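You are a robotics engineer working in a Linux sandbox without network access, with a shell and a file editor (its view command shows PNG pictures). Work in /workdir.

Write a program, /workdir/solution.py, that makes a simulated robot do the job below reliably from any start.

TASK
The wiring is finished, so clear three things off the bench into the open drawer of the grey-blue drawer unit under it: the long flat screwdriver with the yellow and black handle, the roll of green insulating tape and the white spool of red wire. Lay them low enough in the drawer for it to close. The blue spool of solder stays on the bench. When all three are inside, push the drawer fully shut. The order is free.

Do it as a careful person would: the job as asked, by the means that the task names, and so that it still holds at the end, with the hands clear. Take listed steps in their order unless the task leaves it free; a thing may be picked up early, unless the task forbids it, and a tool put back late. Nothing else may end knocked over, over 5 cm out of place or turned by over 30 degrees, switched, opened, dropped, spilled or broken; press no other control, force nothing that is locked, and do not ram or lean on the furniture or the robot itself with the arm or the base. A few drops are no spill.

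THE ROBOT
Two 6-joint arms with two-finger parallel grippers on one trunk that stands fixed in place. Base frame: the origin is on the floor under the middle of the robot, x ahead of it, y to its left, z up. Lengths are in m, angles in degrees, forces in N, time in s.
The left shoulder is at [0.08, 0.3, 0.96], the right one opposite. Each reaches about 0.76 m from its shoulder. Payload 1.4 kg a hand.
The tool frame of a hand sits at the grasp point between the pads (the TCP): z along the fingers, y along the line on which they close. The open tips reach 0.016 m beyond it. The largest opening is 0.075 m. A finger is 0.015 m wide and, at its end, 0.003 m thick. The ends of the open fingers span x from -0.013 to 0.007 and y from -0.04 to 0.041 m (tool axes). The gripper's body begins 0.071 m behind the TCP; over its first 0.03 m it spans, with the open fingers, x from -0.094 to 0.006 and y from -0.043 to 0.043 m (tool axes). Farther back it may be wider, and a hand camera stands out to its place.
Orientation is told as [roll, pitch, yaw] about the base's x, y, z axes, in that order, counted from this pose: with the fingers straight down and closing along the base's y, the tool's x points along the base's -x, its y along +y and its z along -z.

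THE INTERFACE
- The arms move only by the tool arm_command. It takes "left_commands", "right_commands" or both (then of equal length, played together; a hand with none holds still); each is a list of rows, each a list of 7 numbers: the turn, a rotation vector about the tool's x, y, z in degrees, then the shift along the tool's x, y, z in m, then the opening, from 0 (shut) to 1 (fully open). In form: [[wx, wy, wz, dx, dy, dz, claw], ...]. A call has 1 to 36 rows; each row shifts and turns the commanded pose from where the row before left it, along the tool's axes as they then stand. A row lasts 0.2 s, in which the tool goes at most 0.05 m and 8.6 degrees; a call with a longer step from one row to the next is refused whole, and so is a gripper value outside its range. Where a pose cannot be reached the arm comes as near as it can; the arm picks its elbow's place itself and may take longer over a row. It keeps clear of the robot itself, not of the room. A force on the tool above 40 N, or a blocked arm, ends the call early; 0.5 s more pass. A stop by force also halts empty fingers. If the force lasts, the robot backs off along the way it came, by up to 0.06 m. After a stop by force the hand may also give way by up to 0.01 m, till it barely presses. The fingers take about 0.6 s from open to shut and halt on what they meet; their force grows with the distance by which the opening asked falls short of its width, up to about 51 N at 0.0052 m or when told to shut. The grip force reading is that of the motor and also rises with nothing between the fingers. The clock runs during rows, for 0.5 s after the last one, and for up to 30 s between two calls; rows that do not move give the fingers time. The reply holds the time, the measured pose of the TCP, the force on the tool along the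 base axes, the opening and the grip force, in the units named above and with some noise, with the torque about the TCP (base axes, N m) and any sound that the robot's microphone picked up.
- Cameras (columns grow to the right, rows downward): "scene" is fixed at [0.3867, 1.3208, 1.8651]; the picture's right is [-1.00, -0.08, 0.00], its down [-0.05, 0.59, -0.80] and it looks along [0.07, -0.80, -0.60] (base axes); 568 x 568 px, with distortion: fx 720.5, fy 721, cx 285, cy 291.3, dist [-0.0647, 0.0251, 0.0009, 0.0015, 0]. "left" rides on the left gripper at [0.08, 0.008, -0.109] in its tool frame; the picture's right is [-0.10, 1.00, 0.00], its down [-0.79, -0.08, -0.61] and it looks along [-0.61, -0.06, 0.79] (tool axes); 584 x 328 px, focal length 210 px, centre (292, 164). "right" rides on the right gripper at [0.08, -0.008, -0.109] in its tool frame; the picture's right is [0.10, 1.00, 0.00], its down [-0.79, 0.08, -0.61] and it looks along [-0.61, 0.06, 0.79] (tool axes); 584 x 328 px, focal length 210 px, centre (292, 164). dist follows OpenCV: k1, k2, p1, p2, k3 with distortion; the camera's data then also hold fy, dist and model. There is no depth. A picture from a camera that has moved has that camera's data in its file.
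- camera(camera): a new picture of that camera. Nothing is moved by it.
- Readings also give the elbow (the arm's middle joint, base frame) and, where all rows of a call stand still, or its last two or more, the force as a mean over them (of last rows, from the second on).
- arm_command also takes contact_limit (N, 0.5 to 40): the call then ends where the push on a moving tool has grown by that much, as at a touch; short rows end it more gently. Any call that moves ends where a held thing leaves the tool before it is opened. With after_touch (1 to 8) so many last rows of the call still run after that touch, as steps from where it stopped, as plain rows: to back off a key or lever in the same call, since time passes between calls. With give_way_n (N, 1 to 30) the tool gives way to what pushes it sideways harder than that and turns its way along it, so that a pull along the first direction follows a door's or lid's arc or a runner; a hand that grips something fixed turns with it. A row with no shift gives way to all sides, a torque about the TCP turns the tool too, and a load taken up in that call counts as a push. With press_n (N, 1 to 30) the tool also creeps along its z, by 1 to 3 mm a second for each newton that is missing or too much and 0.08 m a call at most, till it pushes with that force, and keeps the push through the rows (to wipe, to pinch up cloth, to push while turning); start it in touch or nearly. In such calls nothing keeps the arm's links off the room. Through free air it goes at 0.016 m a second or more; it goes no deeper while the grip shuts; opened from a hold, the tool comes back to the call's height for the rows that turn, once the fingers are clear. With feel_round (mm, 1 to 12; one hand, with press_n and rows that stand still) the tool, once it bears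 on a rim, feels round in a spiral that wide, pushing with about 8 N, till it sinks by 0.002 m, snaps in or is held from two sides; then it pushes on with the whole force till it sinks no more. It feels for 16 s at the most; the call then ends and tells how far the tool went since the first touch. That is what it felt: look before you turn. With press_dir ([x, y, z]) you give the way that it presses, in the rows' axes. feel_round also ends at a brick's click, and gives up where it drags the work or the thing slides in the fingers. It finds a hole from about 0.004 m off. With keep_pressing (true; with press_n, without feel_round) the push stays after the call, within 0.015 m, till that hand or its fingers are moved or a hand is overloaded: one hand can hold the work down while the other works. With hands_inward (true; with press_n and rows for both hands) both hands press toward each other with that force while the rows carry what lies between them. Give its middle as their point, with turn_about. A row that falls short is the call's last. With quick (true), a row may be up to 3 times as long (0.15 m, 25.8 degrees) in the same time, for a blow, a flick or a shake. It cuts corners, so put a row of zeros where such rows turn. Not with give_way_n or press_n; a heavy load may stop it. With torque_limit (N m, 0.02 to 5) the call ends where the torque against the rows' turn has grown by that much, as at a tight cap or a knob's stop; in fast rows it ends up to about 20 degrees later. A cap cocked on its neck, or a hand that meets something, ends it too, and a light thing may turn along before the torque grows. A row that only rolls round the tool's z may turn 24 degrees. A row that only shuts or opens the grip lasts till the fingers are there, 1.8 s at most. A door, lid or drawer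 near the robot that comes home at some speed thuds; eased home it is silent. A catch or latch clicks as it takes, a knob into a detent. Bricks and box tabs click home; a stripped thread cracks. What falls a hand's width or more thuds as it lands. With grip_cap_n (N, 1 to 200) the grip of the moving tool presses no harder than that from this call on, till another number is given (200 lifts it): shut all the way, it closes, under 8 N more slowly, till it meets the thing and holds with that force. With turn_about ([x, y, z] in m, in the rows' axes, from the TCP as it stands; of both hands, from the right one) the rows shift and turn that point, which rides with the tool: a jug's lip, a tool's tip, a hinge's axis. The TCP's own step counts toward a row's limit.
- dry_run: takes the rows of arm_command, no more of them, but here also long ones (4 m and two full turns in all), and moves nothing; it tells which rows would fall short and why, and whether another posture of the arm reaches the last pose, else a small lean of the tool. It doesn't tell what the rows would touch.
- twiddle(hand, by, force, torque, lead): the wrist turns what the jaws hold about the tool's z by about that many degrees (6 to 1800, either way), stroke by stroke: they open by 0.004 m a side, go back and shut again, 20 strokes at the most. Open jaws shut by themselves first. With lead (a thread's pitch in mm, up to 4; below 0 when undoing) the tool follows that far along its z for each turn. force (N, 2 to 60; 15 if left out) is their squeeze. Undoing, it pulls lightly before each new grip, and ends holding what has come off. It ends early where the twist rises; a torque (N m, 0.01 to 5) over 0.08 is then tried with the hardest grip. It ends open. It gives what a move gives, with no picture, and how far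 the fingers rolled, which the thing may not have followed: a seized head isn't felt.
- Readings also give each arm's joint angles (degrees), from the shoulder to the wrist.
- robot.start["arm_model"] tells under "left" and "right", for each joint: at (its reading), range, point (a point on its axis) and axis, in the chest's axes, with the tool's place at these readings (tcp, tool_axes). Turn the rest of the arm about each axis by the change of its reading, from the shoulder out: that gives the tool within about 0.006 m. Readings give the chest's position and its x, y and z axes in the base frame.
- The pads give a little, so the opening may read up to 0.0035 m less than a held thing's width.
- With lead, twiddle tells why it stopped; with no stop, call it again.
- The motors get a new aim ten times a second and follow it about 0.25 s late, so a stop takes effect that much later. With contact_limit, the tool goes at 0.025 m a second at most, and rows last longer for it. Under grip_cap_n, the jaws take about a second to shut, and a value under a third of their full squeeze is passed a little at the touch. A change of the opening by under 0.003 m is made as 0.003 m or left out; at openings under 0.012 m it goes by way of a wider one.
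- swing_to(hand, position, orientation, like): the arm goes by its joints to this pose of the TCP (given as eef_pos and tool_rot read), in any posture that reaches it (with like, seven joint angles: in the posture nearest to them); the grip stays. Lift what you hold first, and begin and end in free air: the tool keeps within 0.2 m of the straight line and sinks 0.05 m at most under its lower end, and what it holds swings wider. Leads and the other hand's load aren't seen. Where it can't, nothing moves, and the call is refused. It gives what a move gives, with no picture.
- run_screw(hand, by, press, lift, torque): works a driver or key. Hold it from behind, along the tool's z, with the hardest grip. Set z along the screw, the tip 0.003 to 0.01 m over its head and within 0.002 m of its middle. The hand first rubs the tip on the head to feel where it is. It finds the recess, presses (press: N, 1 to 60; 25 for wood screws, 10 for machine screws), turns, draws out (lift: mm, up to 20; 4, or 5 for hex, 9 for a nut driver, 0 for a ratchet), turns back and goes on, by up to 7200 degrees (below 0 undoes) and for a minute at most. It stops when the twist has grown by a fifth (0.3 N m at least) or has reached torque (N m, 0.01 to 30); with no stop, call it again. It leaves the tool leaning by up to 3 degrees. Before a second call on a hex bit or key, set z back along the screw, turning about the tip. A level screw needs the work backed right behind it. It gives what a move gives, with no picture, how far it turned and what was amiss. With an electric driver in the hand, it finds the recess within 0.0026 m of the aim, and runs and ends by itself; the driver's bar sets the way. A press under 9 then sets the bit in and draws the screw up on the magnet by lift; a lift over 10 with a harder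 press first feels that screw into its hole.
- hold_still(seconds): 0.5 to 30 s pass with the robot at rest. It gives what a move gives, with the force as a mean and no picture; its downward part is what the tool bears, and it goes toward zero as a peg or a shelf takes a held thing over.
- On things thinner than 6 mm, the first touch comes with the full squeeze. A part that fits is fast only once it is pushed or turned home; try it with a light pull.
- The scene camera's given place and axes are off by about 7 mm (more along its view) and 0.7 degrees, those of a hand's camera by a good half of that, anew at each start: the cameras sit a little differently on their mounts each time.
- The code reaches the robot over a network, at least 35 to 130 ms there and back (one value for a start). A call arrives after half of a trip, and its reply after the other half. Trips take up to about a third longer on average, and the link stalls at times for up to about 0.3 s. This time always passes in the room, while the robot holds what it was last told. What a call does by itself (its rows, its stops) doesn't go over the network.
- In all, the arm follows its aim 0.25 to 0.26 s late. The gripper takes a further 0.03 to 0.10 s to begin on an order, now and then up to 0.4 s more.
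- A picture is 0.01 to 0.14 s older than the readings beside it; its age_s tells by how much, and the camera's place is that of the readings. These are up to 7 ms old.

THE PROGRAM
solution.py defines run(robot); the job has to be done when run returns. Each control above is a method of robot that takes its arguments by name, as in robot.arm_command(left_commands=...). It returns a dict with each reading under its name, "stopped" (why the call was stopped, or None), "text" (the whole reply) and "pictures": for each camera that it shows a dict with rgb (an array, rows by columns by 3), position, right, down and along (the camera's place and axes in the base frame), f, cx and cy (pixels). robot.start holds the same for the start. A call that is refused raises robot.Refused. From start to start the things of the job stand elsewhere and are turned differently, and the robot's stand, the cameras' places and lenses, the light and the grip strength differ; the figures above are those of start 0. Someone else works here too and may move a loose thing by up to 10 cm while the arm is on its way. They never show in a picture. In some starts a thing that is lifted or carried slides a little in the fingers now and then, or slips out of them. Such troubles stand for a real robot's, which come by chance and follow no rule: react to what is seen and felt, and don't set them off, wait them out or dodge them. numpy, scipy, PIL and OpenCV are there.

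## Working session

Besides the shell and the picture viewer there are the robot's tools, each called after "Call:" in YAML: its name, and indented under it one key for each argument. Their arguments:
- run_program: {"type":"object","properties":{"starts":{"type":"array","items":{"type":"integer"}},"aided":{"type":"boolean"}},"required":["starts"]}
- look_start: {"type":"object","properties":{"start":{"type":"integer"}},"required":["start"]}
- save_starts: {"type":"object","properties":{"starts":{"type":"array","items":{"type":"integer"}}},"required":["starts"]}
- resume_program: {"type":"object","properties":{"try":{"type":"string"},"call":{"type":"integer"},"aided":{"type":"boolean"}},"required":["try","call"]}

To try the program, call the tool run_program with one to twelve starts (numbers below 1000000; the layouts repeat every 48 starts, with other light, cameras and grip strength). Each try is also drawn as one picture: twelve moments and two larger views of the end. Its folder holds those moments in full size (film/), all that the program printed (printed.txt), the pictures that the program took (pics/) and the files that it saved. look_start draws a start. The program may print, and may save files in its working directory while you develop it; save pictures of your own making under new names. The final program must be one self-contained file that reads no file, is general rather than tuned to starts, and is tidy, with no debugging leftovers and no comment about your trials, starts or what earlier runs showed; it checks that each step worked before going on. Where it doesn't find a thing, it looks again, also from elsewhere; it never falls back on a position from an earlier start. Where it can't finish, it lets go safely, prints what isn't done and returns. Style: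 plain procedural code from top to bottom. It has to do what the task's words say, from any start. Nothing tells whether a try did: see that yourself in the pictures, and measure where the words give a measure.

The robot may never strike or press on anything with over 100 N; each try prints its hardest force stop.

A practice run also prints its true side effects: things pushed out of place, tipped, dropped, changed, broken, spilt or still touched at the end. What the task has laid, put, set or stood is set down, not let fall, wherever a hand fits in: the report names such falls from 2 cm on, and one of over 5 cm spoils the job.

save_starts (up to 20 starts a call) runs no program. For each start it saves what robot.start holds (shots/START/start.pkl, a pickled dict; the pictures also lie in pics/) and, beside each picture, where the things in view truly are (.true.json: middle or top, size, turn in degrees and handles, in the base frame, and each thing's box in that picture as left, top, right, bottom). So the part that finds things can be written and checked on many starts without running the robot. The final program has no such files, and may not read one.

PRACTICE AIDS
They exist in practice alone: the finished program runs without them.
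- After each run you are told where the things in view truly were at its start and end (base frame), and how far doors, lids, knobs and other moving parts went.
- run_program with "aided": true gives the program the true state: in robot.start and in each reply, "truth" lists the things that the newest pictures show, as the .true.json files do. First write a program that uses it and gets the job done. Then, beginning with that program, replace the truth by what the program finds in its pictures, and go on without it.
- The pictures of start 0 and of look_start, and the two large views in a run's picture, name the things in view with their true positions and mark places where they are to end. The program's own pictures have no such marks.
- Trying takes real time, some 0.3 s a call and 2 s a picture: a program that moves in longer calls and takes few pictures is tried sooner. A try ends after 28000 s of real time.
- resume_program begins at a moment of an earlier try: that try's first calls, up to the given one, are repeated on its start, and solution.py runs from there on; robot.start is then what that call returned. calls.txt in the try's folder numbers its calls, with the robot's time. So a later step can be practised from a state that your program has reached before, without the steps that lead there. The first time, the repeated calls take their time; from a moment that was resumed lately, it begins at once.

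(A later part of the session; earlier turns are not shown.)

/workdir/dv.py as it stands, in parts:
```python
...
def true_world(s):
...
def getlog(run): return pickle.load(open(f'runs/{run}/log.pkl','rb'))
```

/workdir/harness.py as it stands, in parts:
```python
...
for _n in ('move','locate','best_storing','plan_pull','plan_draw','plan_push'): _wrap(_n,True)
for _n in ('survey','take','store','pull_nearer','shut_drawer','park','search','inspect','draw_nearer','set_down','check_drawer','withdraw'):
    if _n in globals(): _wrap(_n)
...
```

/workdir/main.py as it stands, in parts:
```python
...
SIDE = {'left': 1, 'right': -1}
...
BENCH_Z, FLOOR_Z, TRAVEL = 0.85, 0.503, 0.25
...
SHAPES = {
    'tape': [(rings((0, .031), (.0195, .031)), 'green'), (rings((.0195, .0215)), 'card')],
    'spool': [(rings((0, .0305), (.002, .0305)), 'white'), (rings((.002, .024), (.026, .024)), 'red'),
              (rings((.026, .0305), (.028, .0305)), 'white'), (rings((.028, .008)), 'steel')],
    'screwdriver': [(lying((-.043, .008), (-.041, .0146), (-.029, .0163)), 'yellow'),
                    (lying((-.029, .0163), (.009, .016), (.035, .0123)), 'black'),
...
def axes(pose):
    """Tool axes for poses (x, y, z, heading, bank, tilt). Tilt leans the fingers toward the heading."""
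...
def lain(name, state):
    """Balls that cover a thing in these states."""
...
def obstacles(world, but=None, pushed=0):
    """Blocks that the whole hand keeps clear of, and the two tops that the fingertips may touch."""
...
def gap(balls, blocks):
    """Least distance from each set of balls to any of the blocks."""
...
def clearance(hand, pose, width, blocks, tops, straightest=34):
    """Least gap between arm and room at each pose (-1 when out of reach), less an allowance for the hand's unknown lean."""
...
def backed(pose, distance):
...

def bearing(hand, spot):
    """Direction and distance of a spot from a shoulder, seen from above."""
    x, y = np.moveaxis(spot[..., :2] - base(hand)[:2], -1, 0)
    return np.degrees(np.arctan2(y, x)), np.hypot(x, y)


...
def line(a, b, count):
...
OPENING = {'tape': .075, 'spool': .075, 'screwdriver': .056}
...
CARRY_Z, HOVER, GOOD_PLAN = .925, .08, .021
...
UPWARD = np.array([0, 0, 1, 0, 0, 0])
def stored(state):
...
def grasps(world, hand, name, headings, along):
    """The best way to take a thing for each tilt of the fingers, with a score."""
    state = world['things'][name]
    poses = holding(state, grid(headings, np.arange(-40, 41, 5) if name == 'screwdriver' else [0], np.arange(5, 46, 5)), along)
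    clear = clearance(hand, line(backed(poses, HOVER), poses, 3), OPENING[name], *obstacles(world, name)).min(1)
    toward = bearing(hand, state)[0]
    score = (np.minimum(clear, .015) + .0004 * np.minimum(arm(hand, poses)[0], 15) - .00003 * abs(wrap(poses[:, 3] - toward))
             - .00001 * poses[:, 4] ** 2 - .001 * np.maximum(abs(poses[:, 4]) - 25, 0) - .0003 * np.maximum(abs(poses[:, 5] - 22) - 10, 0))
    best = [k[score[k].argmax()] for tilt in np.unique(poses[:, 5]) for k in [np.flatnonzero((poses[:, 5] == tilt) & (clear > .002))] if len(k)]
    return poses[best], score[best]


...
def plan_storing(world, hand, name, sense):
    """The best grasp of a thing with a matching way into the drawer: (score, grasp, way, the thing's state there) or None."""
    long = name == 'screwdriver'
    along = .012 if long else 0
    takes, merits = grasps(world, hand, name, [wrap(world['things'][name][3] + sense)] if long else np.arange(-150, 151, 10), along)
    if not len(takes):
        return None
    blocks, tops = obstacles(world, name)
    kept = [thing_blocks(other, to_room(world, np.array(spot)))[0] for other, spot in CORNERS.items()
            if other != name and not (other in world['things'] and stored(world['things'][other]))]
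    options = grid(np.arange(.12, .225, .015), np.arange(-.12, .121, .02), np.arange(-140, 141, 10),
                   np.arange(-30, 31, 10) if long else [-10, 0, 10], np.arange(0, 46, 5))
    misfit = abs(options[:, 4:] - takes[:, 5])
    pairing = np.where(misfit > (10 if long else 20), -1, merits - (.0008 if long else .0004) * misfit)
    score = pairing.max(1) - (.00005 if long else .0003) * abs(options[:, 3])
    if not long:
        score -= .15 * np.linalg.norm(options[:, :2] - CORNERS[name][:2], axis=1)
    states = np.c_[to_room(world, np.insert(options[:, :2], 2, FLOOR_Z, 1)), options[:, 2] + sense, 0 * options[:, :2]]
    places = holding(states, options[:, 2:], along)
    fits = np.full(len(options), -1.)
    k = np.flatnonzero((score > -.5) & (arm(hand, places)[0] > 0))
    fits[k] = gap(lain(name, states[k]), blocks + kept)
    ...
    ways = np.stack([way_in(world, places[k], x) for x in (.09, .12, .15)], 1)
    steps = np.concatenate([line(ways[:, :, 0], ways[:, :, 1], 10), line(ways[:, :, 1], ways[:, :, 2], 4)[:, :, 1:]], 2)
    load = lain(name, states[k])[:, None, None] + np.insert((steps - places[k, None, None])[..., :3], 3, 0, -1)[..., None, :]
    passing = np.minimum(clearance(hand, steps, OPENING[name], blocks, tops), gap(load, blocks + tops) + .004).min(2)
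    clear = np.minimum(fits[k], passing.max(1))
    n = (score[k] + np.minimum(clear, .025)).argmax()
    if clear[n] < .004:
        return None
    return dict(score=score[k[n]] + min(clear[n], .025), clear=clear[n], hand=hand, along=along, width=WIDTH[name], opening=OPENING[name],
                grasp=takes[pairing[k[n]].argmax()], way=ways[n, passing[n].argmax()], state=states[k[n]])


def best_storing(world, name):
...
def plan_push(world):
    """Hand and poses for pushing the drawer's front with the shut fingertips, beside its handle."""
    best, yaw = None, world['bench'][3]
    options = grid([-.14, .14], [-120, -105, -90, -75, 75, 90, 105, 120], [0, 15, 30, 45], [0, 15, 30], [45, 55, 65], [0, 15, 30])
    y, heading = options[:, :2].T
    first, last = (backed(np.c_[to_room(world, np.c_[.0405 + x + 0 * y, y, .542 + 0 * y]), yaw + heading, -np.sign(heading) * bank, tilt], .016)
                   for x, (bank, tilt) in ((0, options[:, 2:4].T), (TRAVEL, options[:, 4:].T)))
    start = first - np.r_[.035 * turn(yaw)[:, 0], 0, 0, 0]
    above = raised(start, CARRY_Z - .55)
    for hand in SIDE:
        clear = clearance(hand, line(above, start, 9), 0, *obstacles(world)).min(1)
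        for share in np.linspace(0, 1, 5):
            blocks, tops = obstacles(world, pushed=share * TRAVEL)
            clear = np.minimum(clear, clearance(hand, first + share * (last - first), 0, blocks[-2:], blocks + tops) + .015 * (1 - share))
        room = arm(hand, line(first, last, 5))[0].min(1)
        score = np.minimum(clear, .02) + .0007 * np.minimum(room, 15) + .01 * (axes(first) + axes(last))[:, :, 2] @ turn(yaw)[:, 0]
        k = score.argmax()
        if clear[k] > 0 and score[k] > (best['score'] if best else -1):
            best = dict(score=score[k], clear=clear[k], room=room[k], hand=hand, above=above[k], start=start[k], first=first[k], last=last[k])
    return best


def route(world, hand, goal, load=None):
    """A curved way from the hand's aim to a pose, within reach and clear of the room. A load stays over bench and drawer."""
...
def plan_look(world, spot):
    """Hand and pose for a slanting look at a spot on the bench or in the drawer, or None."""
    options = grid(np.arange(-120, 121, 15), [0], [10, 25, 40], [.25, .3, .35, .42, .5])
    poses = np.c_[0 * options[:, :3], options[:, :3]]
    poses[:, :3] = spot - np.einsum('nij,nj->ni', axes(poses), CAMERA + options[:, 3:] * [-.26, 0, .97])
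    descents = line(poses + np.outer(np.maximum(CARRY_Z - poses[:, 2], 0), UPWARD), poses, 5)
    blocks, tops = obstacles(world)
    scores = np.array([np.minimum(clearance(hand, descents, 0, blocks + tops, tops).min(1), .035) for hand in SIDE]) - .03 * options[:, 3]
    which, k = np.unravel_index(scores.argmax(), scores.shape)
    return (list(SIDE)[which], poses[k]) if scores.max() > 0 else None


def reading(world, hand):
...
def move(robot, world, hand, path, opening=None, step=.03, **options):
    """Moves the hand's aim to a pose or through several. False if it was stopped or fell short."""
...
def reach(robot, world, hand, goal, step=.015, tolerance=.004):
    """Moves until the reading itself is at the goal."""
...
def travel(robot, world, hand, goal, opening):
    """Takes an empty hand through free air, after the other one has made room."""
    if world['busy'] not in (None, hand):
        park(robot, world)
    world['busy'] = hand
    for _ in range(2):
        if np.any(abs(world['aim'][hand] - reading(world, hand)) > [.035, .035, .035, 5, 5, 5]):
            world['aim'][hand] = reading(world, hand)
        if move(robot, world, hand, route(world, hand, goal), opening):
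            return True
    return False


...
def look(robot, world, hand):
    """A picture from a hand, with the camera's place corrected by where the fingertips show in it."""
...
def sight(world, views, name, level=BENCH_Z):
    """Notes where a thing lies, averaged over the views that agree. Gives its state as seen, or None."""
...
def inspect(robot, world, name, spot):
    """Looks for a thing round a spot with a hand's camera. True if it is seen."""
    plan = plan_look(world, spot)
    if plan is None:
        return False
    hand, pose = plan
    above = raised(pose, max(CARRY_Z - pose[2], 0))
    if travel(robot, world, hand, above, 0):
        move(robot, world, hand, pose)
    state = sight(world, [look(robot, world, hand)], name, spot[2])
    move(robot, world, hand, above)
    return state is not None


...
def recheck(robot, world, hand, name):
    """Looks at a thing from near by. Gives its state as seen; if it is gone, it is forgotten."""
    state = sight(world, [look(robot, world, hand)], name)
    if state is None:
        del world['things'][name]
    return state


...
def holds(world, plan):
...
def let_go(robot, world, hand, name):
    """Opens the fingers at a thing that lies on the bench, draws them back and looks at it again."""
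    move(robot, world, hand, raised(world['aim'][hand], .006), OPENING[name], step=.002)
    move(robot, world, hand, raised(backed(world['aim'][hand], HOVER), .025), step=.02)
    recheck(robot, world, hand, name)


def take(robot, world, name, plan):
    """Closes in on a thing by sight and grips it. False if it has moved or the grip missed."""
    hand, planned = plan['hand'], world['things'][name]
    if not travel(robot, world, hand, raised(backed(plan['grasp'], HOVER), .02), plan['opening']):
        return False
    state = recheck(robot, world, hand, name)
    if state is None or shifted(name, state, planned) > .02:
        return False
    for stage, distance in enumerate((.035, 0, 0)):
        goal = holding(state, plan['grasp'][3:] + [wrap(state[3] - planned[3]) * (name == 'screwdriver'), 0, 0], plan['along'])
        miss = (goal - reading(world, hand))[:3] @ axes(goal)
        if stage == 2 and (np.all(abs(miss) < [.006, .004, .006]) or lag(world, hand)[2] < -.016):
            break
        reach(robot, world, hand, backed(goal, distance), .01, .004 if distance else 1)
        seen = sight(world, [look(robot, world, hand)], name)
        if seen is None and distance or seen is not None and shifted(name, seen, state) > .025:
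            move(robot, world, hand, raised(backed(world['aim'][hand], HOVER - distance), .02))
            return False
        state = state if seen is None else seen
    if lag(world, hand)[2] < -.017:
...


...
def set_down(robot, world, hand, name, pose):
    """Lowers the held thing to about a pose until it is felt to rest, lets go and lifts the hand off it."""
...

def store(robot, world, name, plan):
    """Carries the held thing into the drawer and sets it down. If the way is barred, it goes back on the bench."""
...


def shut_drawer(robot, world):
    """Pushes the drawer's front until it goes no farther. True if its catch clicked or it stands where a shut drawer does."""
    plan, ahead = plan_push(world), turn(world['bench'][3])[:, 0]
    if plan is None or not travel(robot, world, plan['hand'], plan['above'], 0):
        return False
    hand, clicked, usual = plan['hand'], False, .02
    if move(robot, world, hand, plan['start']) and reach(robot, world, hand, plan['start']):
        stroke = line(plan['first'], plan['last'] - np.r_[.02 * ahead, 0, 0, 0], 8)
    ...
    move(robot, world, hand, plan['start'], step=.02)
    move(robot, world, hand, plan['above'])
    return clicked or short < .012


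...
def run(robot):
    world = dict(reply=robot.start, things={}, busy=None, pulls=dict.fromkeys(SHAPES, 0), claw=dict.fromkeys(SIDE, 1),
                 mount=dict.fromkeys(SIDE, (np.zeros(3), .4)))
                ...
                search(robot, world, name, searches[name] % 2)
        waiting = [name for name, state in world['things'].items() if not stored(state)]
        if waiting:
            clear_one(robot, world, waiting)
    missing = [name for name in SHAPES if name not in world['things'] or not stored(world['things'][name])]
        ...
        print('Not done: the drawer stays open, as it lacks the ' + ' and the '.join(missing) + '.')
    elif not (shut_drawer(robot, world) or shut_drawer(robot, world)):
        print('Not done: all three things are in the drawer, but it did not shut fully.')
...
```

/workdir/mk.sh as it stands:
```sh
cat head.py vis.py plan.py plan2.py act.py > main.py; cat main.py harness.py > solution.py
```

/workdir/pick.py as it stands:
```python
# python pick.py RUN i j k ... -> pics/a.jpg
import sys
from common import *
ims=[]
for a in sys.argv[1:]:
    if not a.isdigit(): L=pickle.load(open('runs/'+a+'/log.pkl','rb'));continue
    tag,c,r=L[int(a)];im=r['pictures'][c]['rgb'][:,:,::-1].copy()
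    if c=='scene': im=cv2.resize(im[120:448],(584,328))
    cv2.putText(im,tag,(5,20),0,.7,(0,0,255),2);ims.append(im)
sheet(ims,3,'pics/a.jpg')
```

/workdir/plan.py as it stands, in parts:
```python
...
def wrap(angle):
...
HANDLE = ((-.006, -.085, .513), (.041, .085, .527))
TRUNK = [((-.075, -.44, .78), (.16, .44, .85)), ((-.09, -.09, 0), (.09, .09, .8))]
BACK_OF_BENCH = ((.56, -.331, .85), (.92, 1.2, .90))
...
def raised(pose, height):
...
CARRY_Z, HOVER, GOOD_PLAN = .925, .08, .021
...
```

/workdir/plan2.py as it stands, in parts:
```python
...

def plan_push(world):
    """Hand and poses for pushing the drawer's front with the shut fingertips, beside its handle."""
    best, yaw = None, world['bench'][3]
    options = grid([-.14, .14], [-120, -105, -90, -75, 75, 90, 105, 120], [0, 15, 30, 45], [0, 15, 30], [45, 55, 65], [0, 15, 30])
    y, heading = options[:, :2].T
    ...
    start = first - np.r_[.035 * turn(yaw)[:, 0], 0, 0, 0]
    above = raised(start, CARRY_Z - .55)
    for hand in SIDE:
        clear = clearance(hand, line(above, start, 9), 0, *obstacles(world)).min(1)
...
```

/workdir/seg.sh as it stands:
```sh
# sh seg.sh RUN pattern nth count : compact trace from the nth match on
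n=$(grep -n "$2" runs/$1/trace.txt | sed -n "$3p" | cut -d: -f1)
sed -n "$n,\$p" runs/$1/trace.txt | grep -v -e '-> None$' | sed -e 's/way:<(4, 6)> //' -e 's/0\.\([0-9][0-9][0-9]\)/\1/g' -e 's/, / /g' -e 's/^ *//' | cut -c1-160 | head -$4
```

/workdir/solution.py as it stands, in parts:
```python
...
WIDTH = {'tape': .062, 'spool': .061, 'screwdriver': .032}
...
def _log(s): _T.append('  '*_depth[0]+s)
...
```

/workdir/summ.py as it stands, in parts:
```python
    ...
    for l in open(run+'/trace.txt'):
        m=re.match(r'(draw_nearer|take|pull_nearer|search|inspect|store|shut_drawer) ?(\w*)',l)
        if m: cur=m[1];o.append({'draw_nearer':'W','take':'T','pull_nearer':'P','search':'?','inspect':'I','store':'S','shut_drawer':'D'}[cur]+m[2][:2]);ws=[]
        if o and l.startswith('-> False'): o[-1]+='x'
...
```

```bash
cd /workdir; cat > sub.py <<'EOF'
def sub(f,*pairs):
    s=open(f).read()
    for a,b in pairs:
        assert a in s,(f,a)
        s=s.replace(a,b)
    open(f,'w').write(s)
def between(f,a,b,new):
    s=open(f).read();i=s.index(a);j=s.index(b,i+1) if b else len(s)
    open(f,'w').write(s[:i]+new+s[j:])
EOF
python - <<'EOF'
from sub import *
sub('plan.py',("(.16, .44, .85)","(.174, .44, .85)"))
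sub('plan2.py',("[0, 15, 30, 45], [0, 15, 30], [45, 55, 65]","[-12, -6, 0, 15, 30, 45], [0, 15, 30], [45, 55, 65]"),
("def plan_push(world):","def plan_push(world, hands):"),("""    above = raised(start, CARRY_Z - .55)
    for hand in SIDE:""","""    above = raised(start, CARRY_Z - .55)
    for hand in hands:"""))
EOF
sh mk.sh; cat > p7.py <<'EOF'
from dv import *
seen=set()
for s in range(48):
    w=true_world(s);key=tuple(w['bench'].round(3))
    if key in seen: continue
    seen.add(key);w['things']={};b=w['bench'].copy();o=''
    for dx,dy,da in ((0,0,0),(-.02,-.01,0),(.015,.01,2)):
        w['bench']=b+[dx,dy,0,da,0,0];o+=' |'
        for h in SIDE:
            p=plan_push(w,[h]);o+=f" {h[0]} "+(f"s{p['score']*1000:.0f} c{p['clear']*1000:.0f} b{-p['first'][4]*np.sign(wrap(p['first'][3]-b[3])):.0f}" if p else '--')
    print(s,b[[0,1,3]].round(3),o)
EOF
python p7.py
```

```text
0 [ 0.275 -0.02   0.   ]  | l s36 c18 b0 r s35 c18 b0 | l s34 c18 b0 r s32 c18 b0 | l s38 c19 b15 r s39 c20 b15
1 [ 0.315  0.145 45.   ]  | l s37 c16 b45 r -- | l s39 c16 b45 r -- | l s36 c16 b45 r --
2 [ 0.275 -0.07   0.   ]  | l s35 c18 b0 r s35 c18 b0 | l s34 c18 b0 r s34 c16 b0 | l s37 c18 b15 r s39 c20 b15
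3 [ 0.225 -0.07   0.   ]  | l s27 c12 b-6 r s27 c12 b-6 | l s23 c7 b-12 r s22 c7 b-12 | l s30 c16 b0 r s31 c18 b0
4 [ 0.325 -0.02   0.   ]  | l s39 c22 b15 r s39 c22 b15 | l s39 c22 b15 r s40 c22 b15 | l s38 c22 b15 r s39 c21 b30
6 [ 0.279  0.11  45.   ]  | l s39 c23 b45 r -- | l s39 c16 b30 r -- | l s39 c16 b45 r --
9 [ 0.225 -0.12   0.   ]  | l s29 c14 b-6 r s27 c12 b-6 | l s23 c7 b-12 r s23 c7 b-12 | l s33 c16 b0 r s32 c18 b0
15 [  0.286   0.18  -45.   ]  | l s39 c27 b45 r -- | l s40 c27 b45 r -- | l s39 c27 b45 r --
16 [ 0.275 -0.12   0.   ]  | l s34 c18 b0 r s35 c18 b0 | l s34 c18 b0 r s35 c18 b0 | l s35 c19 b0 r s40 c23 b15
21 [ 0.325 -0.07   0.   ]  | l s37 c22 b15 r s40 c22 b15 | l s38 c22 b15 r s40 c23 b15 | l s37 c19 b30 r s39 c22 b15
30 [ 0.325 -0.12   0.   ]  | l s35 c22 b15 r s39 c23 b15 | l s36 c22 b15 r s40 c23 b15 | l s35 c22 b15 r s38 c23 b15
37 [ 0.225 -0.02   0.   ]  | l s27 c12 b-6 r s27 c12 b-6 | l s22 c7 b-12 r s21 c7 b-12 | l s28 c12 b0 r s31 c18 b0
42 [ 0.279  0.18  45.   ]  | l s41 c27 b45 r -- | l s42 c27 b45 r -- | l s40 c27 b45 r --
47 [0.275 0.03  0.   ]  | l s35 c18 b0 r s36 c18 b0 | l s32 c18 b0 r s33 c18 b0 | l s38 c18 b15 r s39 c21 b15
```

```bash
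cd /workdir; python - <<'EOF'
from sub import *
sub('plan.py',("""def bearing(hand, spot):""",'''def hovering(grasp):
    return backed(grasp, HOVER) + .02 * UPWARD


def aloft(pose):
    """The pose, raised above the bench if it is lower."""
    return pose + np.maximum(CARRY_Z - pose[..., 2:3], 0) * UPWARD


def bearing(hand, spot):'''),
("""    clear = clearance(hand, line(backed(poses, HOVER), poses, 3), OPENING[name], *obstacles(world, name)).min(1)
""","""    blocks, tops = obstacles(world, name)
    clear = clearance(hand, line(backed(poses, HOVER), poses, 3), OPENING[name], blocks, tops).min(1)
    if stored(state):
        ascent = line(hovering(poses), aloft(hovering(poses)), 12)
        load = lain(name, state) + np.insert((ascent - poses[:, None])[..., :3], 3, 0, -1)[..., None, :]
        clear = np.minimum(clear, np.minimum(clearance(hand, ascent, OPENING[name], blocks, tops), gap(load, blocks + tops)).min(1))
"""))
sub('plan2.py',("line(poses + np.outer(np.maximum(CARRY_Z - poses[:, 2], 0), UPWARD), poses, 5)","line(aloft(poses), poses, 5)"))
sub('act.py',
('''    """Takes an empty hand through free air, after the other one has made room."""
''','''    """Takes an empty hand through the free air above the bench's level, after the other one has made room."""
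'''),
("""        if move(robot, world, hand, route(world, hand, goal), opening):
            return True
""","""        if world['aim'][hand][2] < BENCH_Z:
            move(robot, world, hand, aloft(world['aim'][hand]))
        if move(robot, world, hand, route(world, hand, aloft(goal)), opening):
            return goal[2] >= CARRY_Z or move(robot, world, hand, goal)
"""),
("""    hand, pose = plan
    above = raised(pose, max(CARRY_Z - pose[2], 0))
    if travel(robot, world, hand, above, 0):
        move(robot, world, hand, pose)
    state = sight(world, [look(robot, world, hand)], name, spot[2])
    move(robot, world, hand, above)
    return state is not None
""","""    travel(robot, world, *plan, 0)
    return sight(world, [look(robot, world, plan[0])], name, spot[2]) is not None
"""),
("""    state = sight(world, [look(robot, world, hand)], name)
    if state is None:
        del""","""    state = sight(world, [look(robot, world, hand)], name, world['things'][name][2])
    if state is None:
        del"""),
("raised(backed(plan['grasp'], HOVER), .02), plan['opening'])","hovering(plan['grasp']), plan['opening'])"),
("seen = sight(world, [look(robot, world, hand)], name)","seen = sight(world, [look(robot, world, hand)], name, planned[2])"),
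("move(robot, world, hand, raised(backed(world['aim'][hand], HOVER - distance), .02))","move(robot, world, hand, hovering(goal))"),
("move(robot, world, hand, raised(backed(world['aim'][hand], HOVER), .025), step=.02)","move(robot, world, hand, hovering(world['aim'][hand]), step=.02)"),
("Opens the fingers at a thing that lies on the bench, draws","Opens the fingers at a thing that lies on its support, draws"),
("def shut_drawer(robot, world):","def shut_drawer(robot, world, hands):"),("plan, ahead = plan_push(world)","plan, ahead = plan_push(world, hands)"),
("not travel(robot, world, plan['hand'], plan['above'], 0)","not travel(robot, world, plan['hand'], plan['start'], 0)"),
("if move(robot, world, hand, plan['start']) and reach(robot","if reach(robot"),
("""    move(robot, world, hand, plan['above'])
""",""),
("elif not (shut_drawer(robot, world) or shut_drawer(robot, world)):","elif not any(shut_drawer(robot, world, hands) for hands in (SIDE, ['right'], ['left'])):"),
("things={}, busy=None,","things={}, laid=set(), busy=None,"),
("""        waiting = [name for name, state in world['things'].items() if not stored(state)]
        if waiting:
""","""        waiting = [name for name in world['things'] if name not in world['laid']]
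        fallen = [name for name in waiting if stored(world['things'][name])]
        if fallen:
            lay_again(robot, world, fallen[0])
        elif waiting:
"""))
sub('plan2.py',("    above = raised(start, CARRY_Z - .55)\n",""),("line(above, start, 9)","line(aloft(start), start, 9)"),("clear=clear[k], room=room[k], hand=hand, above=above[k], ","hand=hand, "))
between('act.py',"def store(","def shut_drawer",'''def carry(robot, world, hand, pose, load):
    """Takes a load to a pose: on a curve between two poses above the bench's level, else straight and slowly near a support."""
    heights = np.array([world['aim'][hand][2], pose[2]])
    if heights.min() > BENCH_Z + .05:
        return move(robot, world, hand, route(world, hand, pose, load), step=.02)
    return move(robot, world, hand, pose, step=.025 if np.ptp(heights) > .15 else .012)


def store(robot, world, name, plan):
    """Carries the held thing into the drawer and sets it down. If it slips out or the way is barred, the hand goes back."""
    hand, way, grasp, state = plan['hand'], plan['way'], reading(world, plan['hand']), world['things'].pop(name)
    load = lain(name, state)
    load[:, :3] = (load[:, :3] - grasp[:3]) @ axes(grasp)
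    out = [hovering(grasp), aloft(hovering(grasp))] if stored(state) else [raised(backed(grasp, .03), .042)]
    stops = out + list(way[:3])
    for k, pose in enumerate(stops):
        if not (carry(robot, world, hand, pose, load) and holds(world, plan)):
            for passed in stops[:k][::-1]:
                carry(robot, world, hand, passed, load)
            if holds(world, plan):
                set_down(robot, world, hand, name, grasp)
            move(robot, world, hand, hovering(grasp), OPENING[name], step=.015)
            sight(world, [look(robot, world, hand)], name, state[2])
            return
    set_down(robot, world, hand, name, way[3])
    world['things'][name] = plan['state']
    views = [look(robot, world, hand)]
    move(robot, world, hand, way[1], step=.015)
    views.append(look(robot, world, hand))
    if sight(world, views, name, FLOOR_Z) is not None or inspect(robot, world, name, plan['state'][:3]):
        world['laid'].add(name)
    else:
        del world['things'][name]


def lay_again(robot, world, name):
    """Takes up a thing that has fallen into the drawer and lays it in its place. Where no hand fits in, it stays as it lies."""
    plan = best_storing(world, name)
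    world['retakes'][name] += 1
    if plan is None or world['retakes'][name] > 4:
        world['laid'].add(name)
    elif take(robot, world, name, plan):
        store(robot, world, name, plan)


''')
sub('act.py',("pulls=dict.fromkeys(SHAPES, 0),","pulls=dict.fromkeys(SHAPES, 0), retakes=dict.fromkeys(SHAPES, 0),"))
sub('harness.py',("'check_drawer','withdraw'","'lay_again'"))
sub('summ.py',("(draw_nearer|","(lay_again|draw_nearer|"),("{'draw_nearer':'W',","{'lay_again':'L','draw_nearer':'W',"))
EOF
sh mk.sh; python -c "import ast;ast.parse(open('main.py').read())"; grep -n "stored(" main.py | cut -c1-150
```

```text
425:def stored(state):
435:    if stored(state):
463:            if other != name and not (other in world['things'] and stored(world['things'][other]))]
860:    out = [hovering(grasp), aloft(hovering(grasp))] if stored(state) else [raised(backed(grasp, .03), .042)]
947:        fallen = [name for name in waiting if stored(world['things'][name])]
952:    missing = [name for name in SHAPES if name not in world['things'] or not stored(world['things'][name])]
```

Call:
run_program:
  starts: [70,110]
  aided: true

```text
start 70: the program ran to its end; ended at 361 s after 175 calls; force stops 0; side effects: spool red was dropped, not set down; spool of red wire was let fall 39 cm into its place; picture: runs/019_start70/film.png
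truly, at the start (base frame, m): flat screwdriver middle [0.633, -0.031, 0.865], turned -171.0 degrees; second drawer inside top [0.548, -0.07, 0.503], turned -90.0 degrees; insulating tape middle [0.608, 0.186, 0.859], turned 113.0 degrees; spool of red wire middle [0.721, -0.191, 0.864], turned -24.0 degrees; second drawer middle [0.491, -0.07, 0.511], slid to 0.25 (shut 0.0, open 0.395); new brass piezo disc middle [0.805, 0.17, 0.85], turned -90.0 degrees
truly, at the end (base frame, m): flat screwdriver middle [0.488, -0.035, 0.518], turned 49.0 degrees; second drawer inside top [0.548, -0.07, 0.503], turned -90.0 degrees; insulating tape middle [0.435, 0.037, 0.512], turned 29.0 degrees; spool of red wire middle [0.381, -0.19, 0.532], turned 110.0 degrees; second drawer middle [0.491, -0.07, 0.511], slid to 0.2503 (shut 0.0, open 0.395)
truly, parts that move: second drawer slides from 0 (shut) to 395 (open) mm: 250 at the start, 250 to 250.3 on the way, 250.3 at the end; top drawer slides from 0 (shut) to 395 (open) mm: 0 at the start, 0 to 0 on the way, 0 at the end; amplifier power key slides from 0 (shut) to 1 (open) mm: -0 at the start, -0 to -0 on the way, -0 at the end; third drawer slides from 0 (shut) to 395 (open) mm: 0 at the start, 0 to 0 on the way, 0 at the end; bottom drawer slides from 0 (shut) to 395 (open) mm: 0 at the start, 0 to 0 on the way, 0 at the end; glue gun trigger turns from 0 (shut) to 24 (open) degrees: -0 at the start, -0 to -0 on the way, -0 at the end; amplifier gain knob turns from 0 (shut) to 270 (open) degrees: 0 at the start, 0 to 0 on the way, 0 at the end
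Not done: the drawer stays open, as it lacks the spool.

start 110: the program ran to its end; ended at 191 s after 121 calls; force stops 0; side effects: none; picture: runs/019_start110/film.png
truly, at the start (base frame, m): flat screwdriver middle [0.64, -0.064, 0.865], turned -48.0 degrees; second drawer inside top [0.498, -0.07, 0.503], turned -90.0 degrees; insulating tape middle [0.511, 0.091, 0.859], turned -168.0 degrees; spool of red wire middle [0.583, -0.218, 0.864], turned -19.0 degrees; second drawer middle [0.441, -0.07, 0.511], slid to 0.25 (shut 0.0, open 0.395); new brass piezo disc middle [0.755, 0.17, 0.85], turned -90.0 degrees
truly, at the end (base frame, m): insulating tape middle [0.604, 0.037, 0.512], turned 115.0 degrees; second drawer middle [0.691, -0.07, 0.511], slid to -0.0 (shut 0.0, open 0.395)
truly, parts that move: second drawer slides from 0 (shut) to 395 (open) mm: 250 at the start, -0 to 250 on the way, -0 at the end; top drawer slides from 0 (shut) to 395 (open) mm: 0 at the start, 0 to 0 on the way, 0 at the end; third drawer slides from 0 (shut) to 395 (open) mm: 0 at the start, 0 to 0 on the way, 0 at the end; glue gun trigger turns from 0 (shut) to 24 (open) degrees: -0 at the start, -0 to -0 on the way, -0 at the end; amplifier power key slides from 0 (shut) to 1 (open) mm: -0 at the start, -0 to -0 on the way, -0 at the end; amplifier gain knob turns from 0 (shut) to 270 (open) degrees: 0 at the start, 0 to 0 on the way, 0 at the end
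```

```bash
cd /workdir; python summ.py 019 | cut -c1-200; sh seg.sh 019_start70 "^take spool" 1 24 | grep -v picture; grep -A1 "picture" runs/019_start70/trace.txt | grep -B1 "see spool" | tail -12 | cut -c1-120; python - <<'EOF'
from dv import *
L=getlog('019_start70');print([(i,t) for i,(t,c,r) in enumerate(L) if 'inspect' in t and r['reading'][c+'_eef_pos'][2]<.85][:6])
EOF
```

```text
70 Tta Sta Psp Psp Tsp Ssp~57.8>0.0 ?sp Psc ?sp Tsc Ssc ?sp ?sp | ta z512 gap28, sp z532 gap6, sc z518 gap5, bench 8,-4,1
      Ssp #67 >> ['heard: thud', 'stopped in row 12 (right hand): the held thing left the tool; the commanded pose is now the measured 
110 Tta Sta Tspx Tsp Ssp Tsc Ssc Dc | ta z512 gap28, sp z517 gap14, sc z515 gap46, bench -15,-7,-0
take spool {score:031 clear:017 hand:right along:0 width:061 opening:075 grasp:[658 -203 869 10 0 40] state:[434 -172 503 90 0 -0]}
#57 t99.8 r move [607 -212 950 10 0 40] off [1 -1 -8] [0 0 -1] F[0 -1 -1] w74.5 g0 elb66
see spool ([659 -196 852 -3 1 3],968) err [3 3 2]
#59 t101.7 r move [632 -199 906 10 0 40] off [-2 -1 2] [0 0 0] F[-6 -2 -1] w74.5 g0 elb64
#60 t102.7 r move [635 -199 896 10 0 40] off [-1 -1 6] [0 0 0] F[-4 -1 1] w74.5 g0 elb64
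#61 t103.5 r move [634 -200 892 10 0 40] off [2 0 8] [0 0 1] F[-4 -1 1] w74.5 g0 elb64
see spool ([658 -193 853 1 0 2],960) err [2 6 3]
#63 t105.1 r move [652 -194 864 10 0 40] off [0 -1 9] [0 0 0] F[-10 -3 0] w74.5 g0 elb60
see spool ([658 -192 854 3 1 2],891) err [2 7 4]
#65 t106.6 r move [652 -194 864 10 0 40] off [1 -1 10] [0 0 1] F[4 1 2] w57.8 g26 elb59
-> True
store spool {score:031 clear:017 hand:right along:0 width:061 opening:075 grasp:[658 -203 869 10 0 40] state:[434 -172 503 90 0 -0]}
#66 t108.6 r move [634 -199 938 10 0 41] off [-2 0 -16] [0 0 -2] F[0 0 -3] w57.8 g25 elb58
#67 >> ['heard: thud' 'stopped in row 12 (right hand): the held thing left the tool; the commanded pose is now the measured one']
#67 t112.3 r move [406 -177 922 89 0 40] off [0 0 0] [0 0 0] F[5 0 1] w33.5 g0 elb101 STOPPED
#68 t115.4 r move [634 -199 938 10 0 41] off [0 -2 5] [0 0 1] F[-6 -1 -2] w0.0 g40 elb59
#69 t116.6 r move [602 -205 954 10 0 41] off [0 -2 -3] [0 0 -1] F[8 1 2] w75.1 g0 elb69
search spool 1
park 
#71 t121.6 r move [180 -560 990 -65 0 0] off [-1 2 0] [0 0 0] F[-1 6 -3] w0.0 g31 elb88
--
  #58 picture 16 right
  see spool ([0.659 -0.196 0.852 -3 1 3],0.968) err [3, 3, 2]
--
  #62 picture 17 right
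  see spool ([0.658 -0.193 0.853 1 0 2],0.960) err [2, 6, 3]
--
  #64 picture 18 right
  see spool ([0.658 -0.192 0.854 3 1 2],0.891) err [2, 7, 4]
--
    #83 picture 24 left
    see spool ([0.379 -0.288 0.506 1 2 -0],0.308) err [-2, -98, 3] tilt90
[(24, '24 inspect spool'), (25, '25 inspect spool'), (32, '32 inspect spool'), (33, '33 inspect spool'), (44, '44 inspect spool'), (45, '45 inspect spool')]
```

```bash
cd /workdir; cat > drop.py <<'EOF'

# forced drops, to exercise the recovery
_carry,_store=carry,store;_now=[None];_rng=[None]
def store(robot,world,name,plan):
    _now[0]=name
    if _rng[0] is None: _rng[0]=np.random.default_rng(int(robot.start['pictures']['scene']['rgb'].sum())%100000+_SEED)
    return _store(robot,world,name,plan)
def carry(robot,world,hand,pose,load):
    if _now[0] in _DROP and abs(pose[2]-CARRY_Z)<1e-6 and world['aim'][hand][2]>.9:
        _DROP.remove(_now[0]);p=route(world,hand,pose,load);k=int(len(p)*_rng[0].uniform(*_SPAN))
        move(robot,world,hand,p[:k+1],step=.02)
        q=p[min(k+2,len(p)-1)]
        move(robot,world,hand,q,min(WIDTH[_now[0]]+.02,.075),step=.02);move(robot,world,hand,q,0);_log('FORCED DROP');return False
    return _carry(robot,world,hand,pose,load)
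EOF
cat > mkdrop.sh <<'EOF'
sh mk.sh; echo "_DROP=$1;_SPAN=$2;_SEED=${3:-0}" >> solution.py; cat drop.py >> solution.py
EOF
sh mkdrop.sh "['tape']" "(.8,.99)"; python pick.py 019_start70 24 25 32
```

```text
(no output)
```

Call:
run_program:
  starts: [144,147]
  aided: true

```text
start 144: the program ran to its end; ended at 283 s after 155 calls; force stops 0; side effects: none; picture: runs/020_start144/film.png
truly, at the start (base frame, m): flat screwdriver middle [0.577, 0.1, 0.865], turned -115.0 degrees; second drawer inside top [0.548, -0.02, 0.503], turned -90.0 degrees; insulating tape middle [0.621, 0.314, 0.859], turned 124.0 degrees; spool of red wire middle [0.627, -0.232, 0.864], turned -46.0 degrees; second drawer middle [0.491, -0.02, 0.511], slid to 0.25 (shut 0.0, open 0.395); new brass piezo disc middle [0.805, 0.22, 0.85], turned -90.0 degrees
truly, at the end (base frame, m): flat screwdriver middle [0.716, 0.006, 0.518], turned 33.0 degrees; insulating tape middle [0.684, 0.082, 0.512], turned 19.0 degrees; spool of red wire middle [0.683, -0.126, 0.517], turned 33.0 degrees; second drawer middle [0.741, -0.02, 0.511], slid to -0.0 (shut 0.0, open 0.395)
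truly, parts that move: second drawer slides from 0 (shut) to 395 (open) mm: 250 at the start, -0 to 250 on the way, -0 at the end; top drawer slides from 0 (shut) to 395 (open) mm: 0 at the start, 0 to 0 on the way, 0 at the end; glue gun trigger turns from 0 (shut) to 24 (open) degrees: -0 at the start, -0 to -0 on the way, -0 at the end; third drawer slides from 0 (shut) to 395 (open) mm: 0 at the start, 0 to 0 on the way, 0 at the end; bottom drawer slides from 0 (shut) to 395 (open) mm: 0 at the start, 0 to 0 on the way, 0 at the end; amplifier gain knob turns from 0 (shut) to 270 (open) degrees: 0 at the start, 0 to 0 on the way, 0 at the end

start 147: the program ran to its end; ended at 284 s after 160 calls; force stops 0; side effects: none; picture: runs/020_start147/film.png
truly, at the start (base frame, m): flat screwdriver middle [0.579, -0.125, 0.865], turned -60.0 degrees; second drawer inside top [0.498, -0.07, 0.503], turned -90.0 degrees; insulating tape middle [0.522, 0.096, 0.859], turned 44.0 degrees; spool of red wire middle [0.739, -0.168, 0.864], turned -13.0 degrees; second drawer middle [0.441, -0.07, 0.511], slid to 0.25 (shut 0.0, open 0.395); new brass piezo disc middle [0.755, 0.17, 0.85], turned -90.0 degrees; glue stick in the gun middle [0.842, -0.275, 0.865], turned -170.0 degrees
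truly, at the end (base frame, m): insulating tape middle [0.614, 0.025, 0.512], turned -40.0 degrees; second drawer middle [0.691, -0.07, 0.511], slid to -0.0 (shut 0.0, open 0.395)
truly, parts that move: second drawer slides from 0 (shut) to 395 (open) mm: 250 at the start, -0 to 250.4 on the way, -0 at the end; top drawer slides from 0 (shut) to 395 (open) mm: 0 at the start, 0 to 0 on the way, 0 at the end; amplifier gain knob turns from 0 (shut) to 270 (open) degrees: 0 at the start, 0 to 0 on the way, 0 at the end; glue gun trigger turns from 0 (shut) to 24 (open) degrees: -0 at the start, -0 to -0 on the way, -0 at the end; amplifier power key slides from 0 (shut) to 1 (open) mm: -0 at the start, -0 to -0 on the way, -0 at the end; third drawer slides from 0 (shut) to 395 (open) mm: 0 at the start, 0 to 0 on the way, 0 at the end
```

View /workdir/pics/a.jpg

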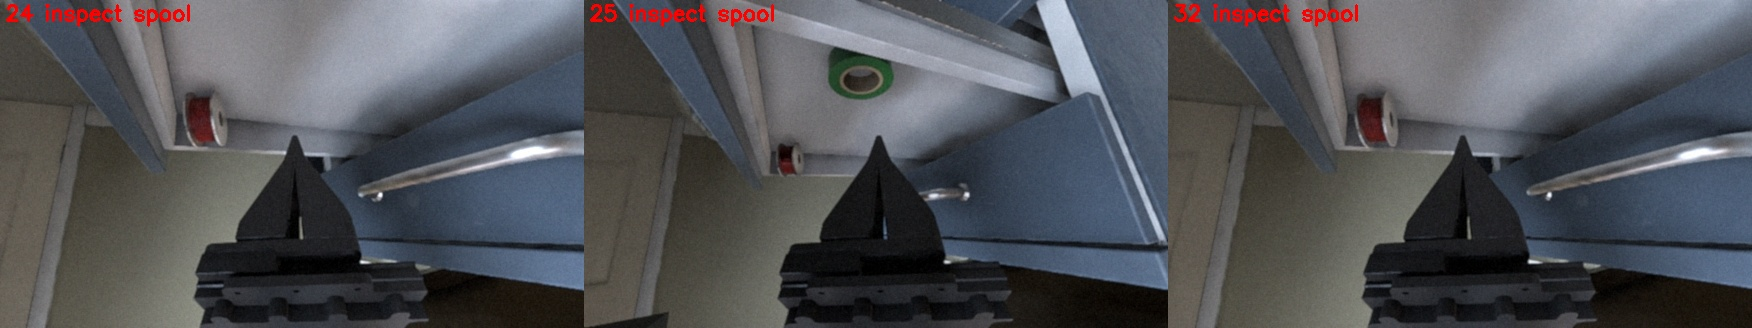

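```bash
cd /workdir && python summ.py 020; cat mk.sh mkdrop.sh; wc -l head.py vis.py plan.py plan2.py act.py harness.py
```

```text
144 Tta Sta Tta Sta~59.4>0.0 ?ta Lta Tsp Ssp Tsc Ssc Dc | ta z512 gap33, sp z517 gap28, sc z518 gap8, bench 6,-1,-0
      Sta #22 >> ['stopped in row 7 (left hand): the held thing left the tool; the commanded pose is now the measured one']
      Sta #36 >> ['heard: thud']
147 Tta Sta ?ta Lta Tsc Ssc Psp Tsp Ssp Dc | ta z512 gap36, sp z517 gap8, sc z518 gap7, bench -10,-8,3
      Sta #25 >> ['heard: thud']
cat head.py vis.py plan.py plan2.py act.py > main.py; cat main.py harness.py > solution.py
sh mk.sh; echo "_DROP=$1;_SPAN=$2;_SEED=${3:-0}" >> solution.py; cat drop.py >> solution.py
   16 head.py
  236 vis.py
  243 plan.py
  105 plan2.py
  357 act.py
   62 harness.py
 1019 total
```

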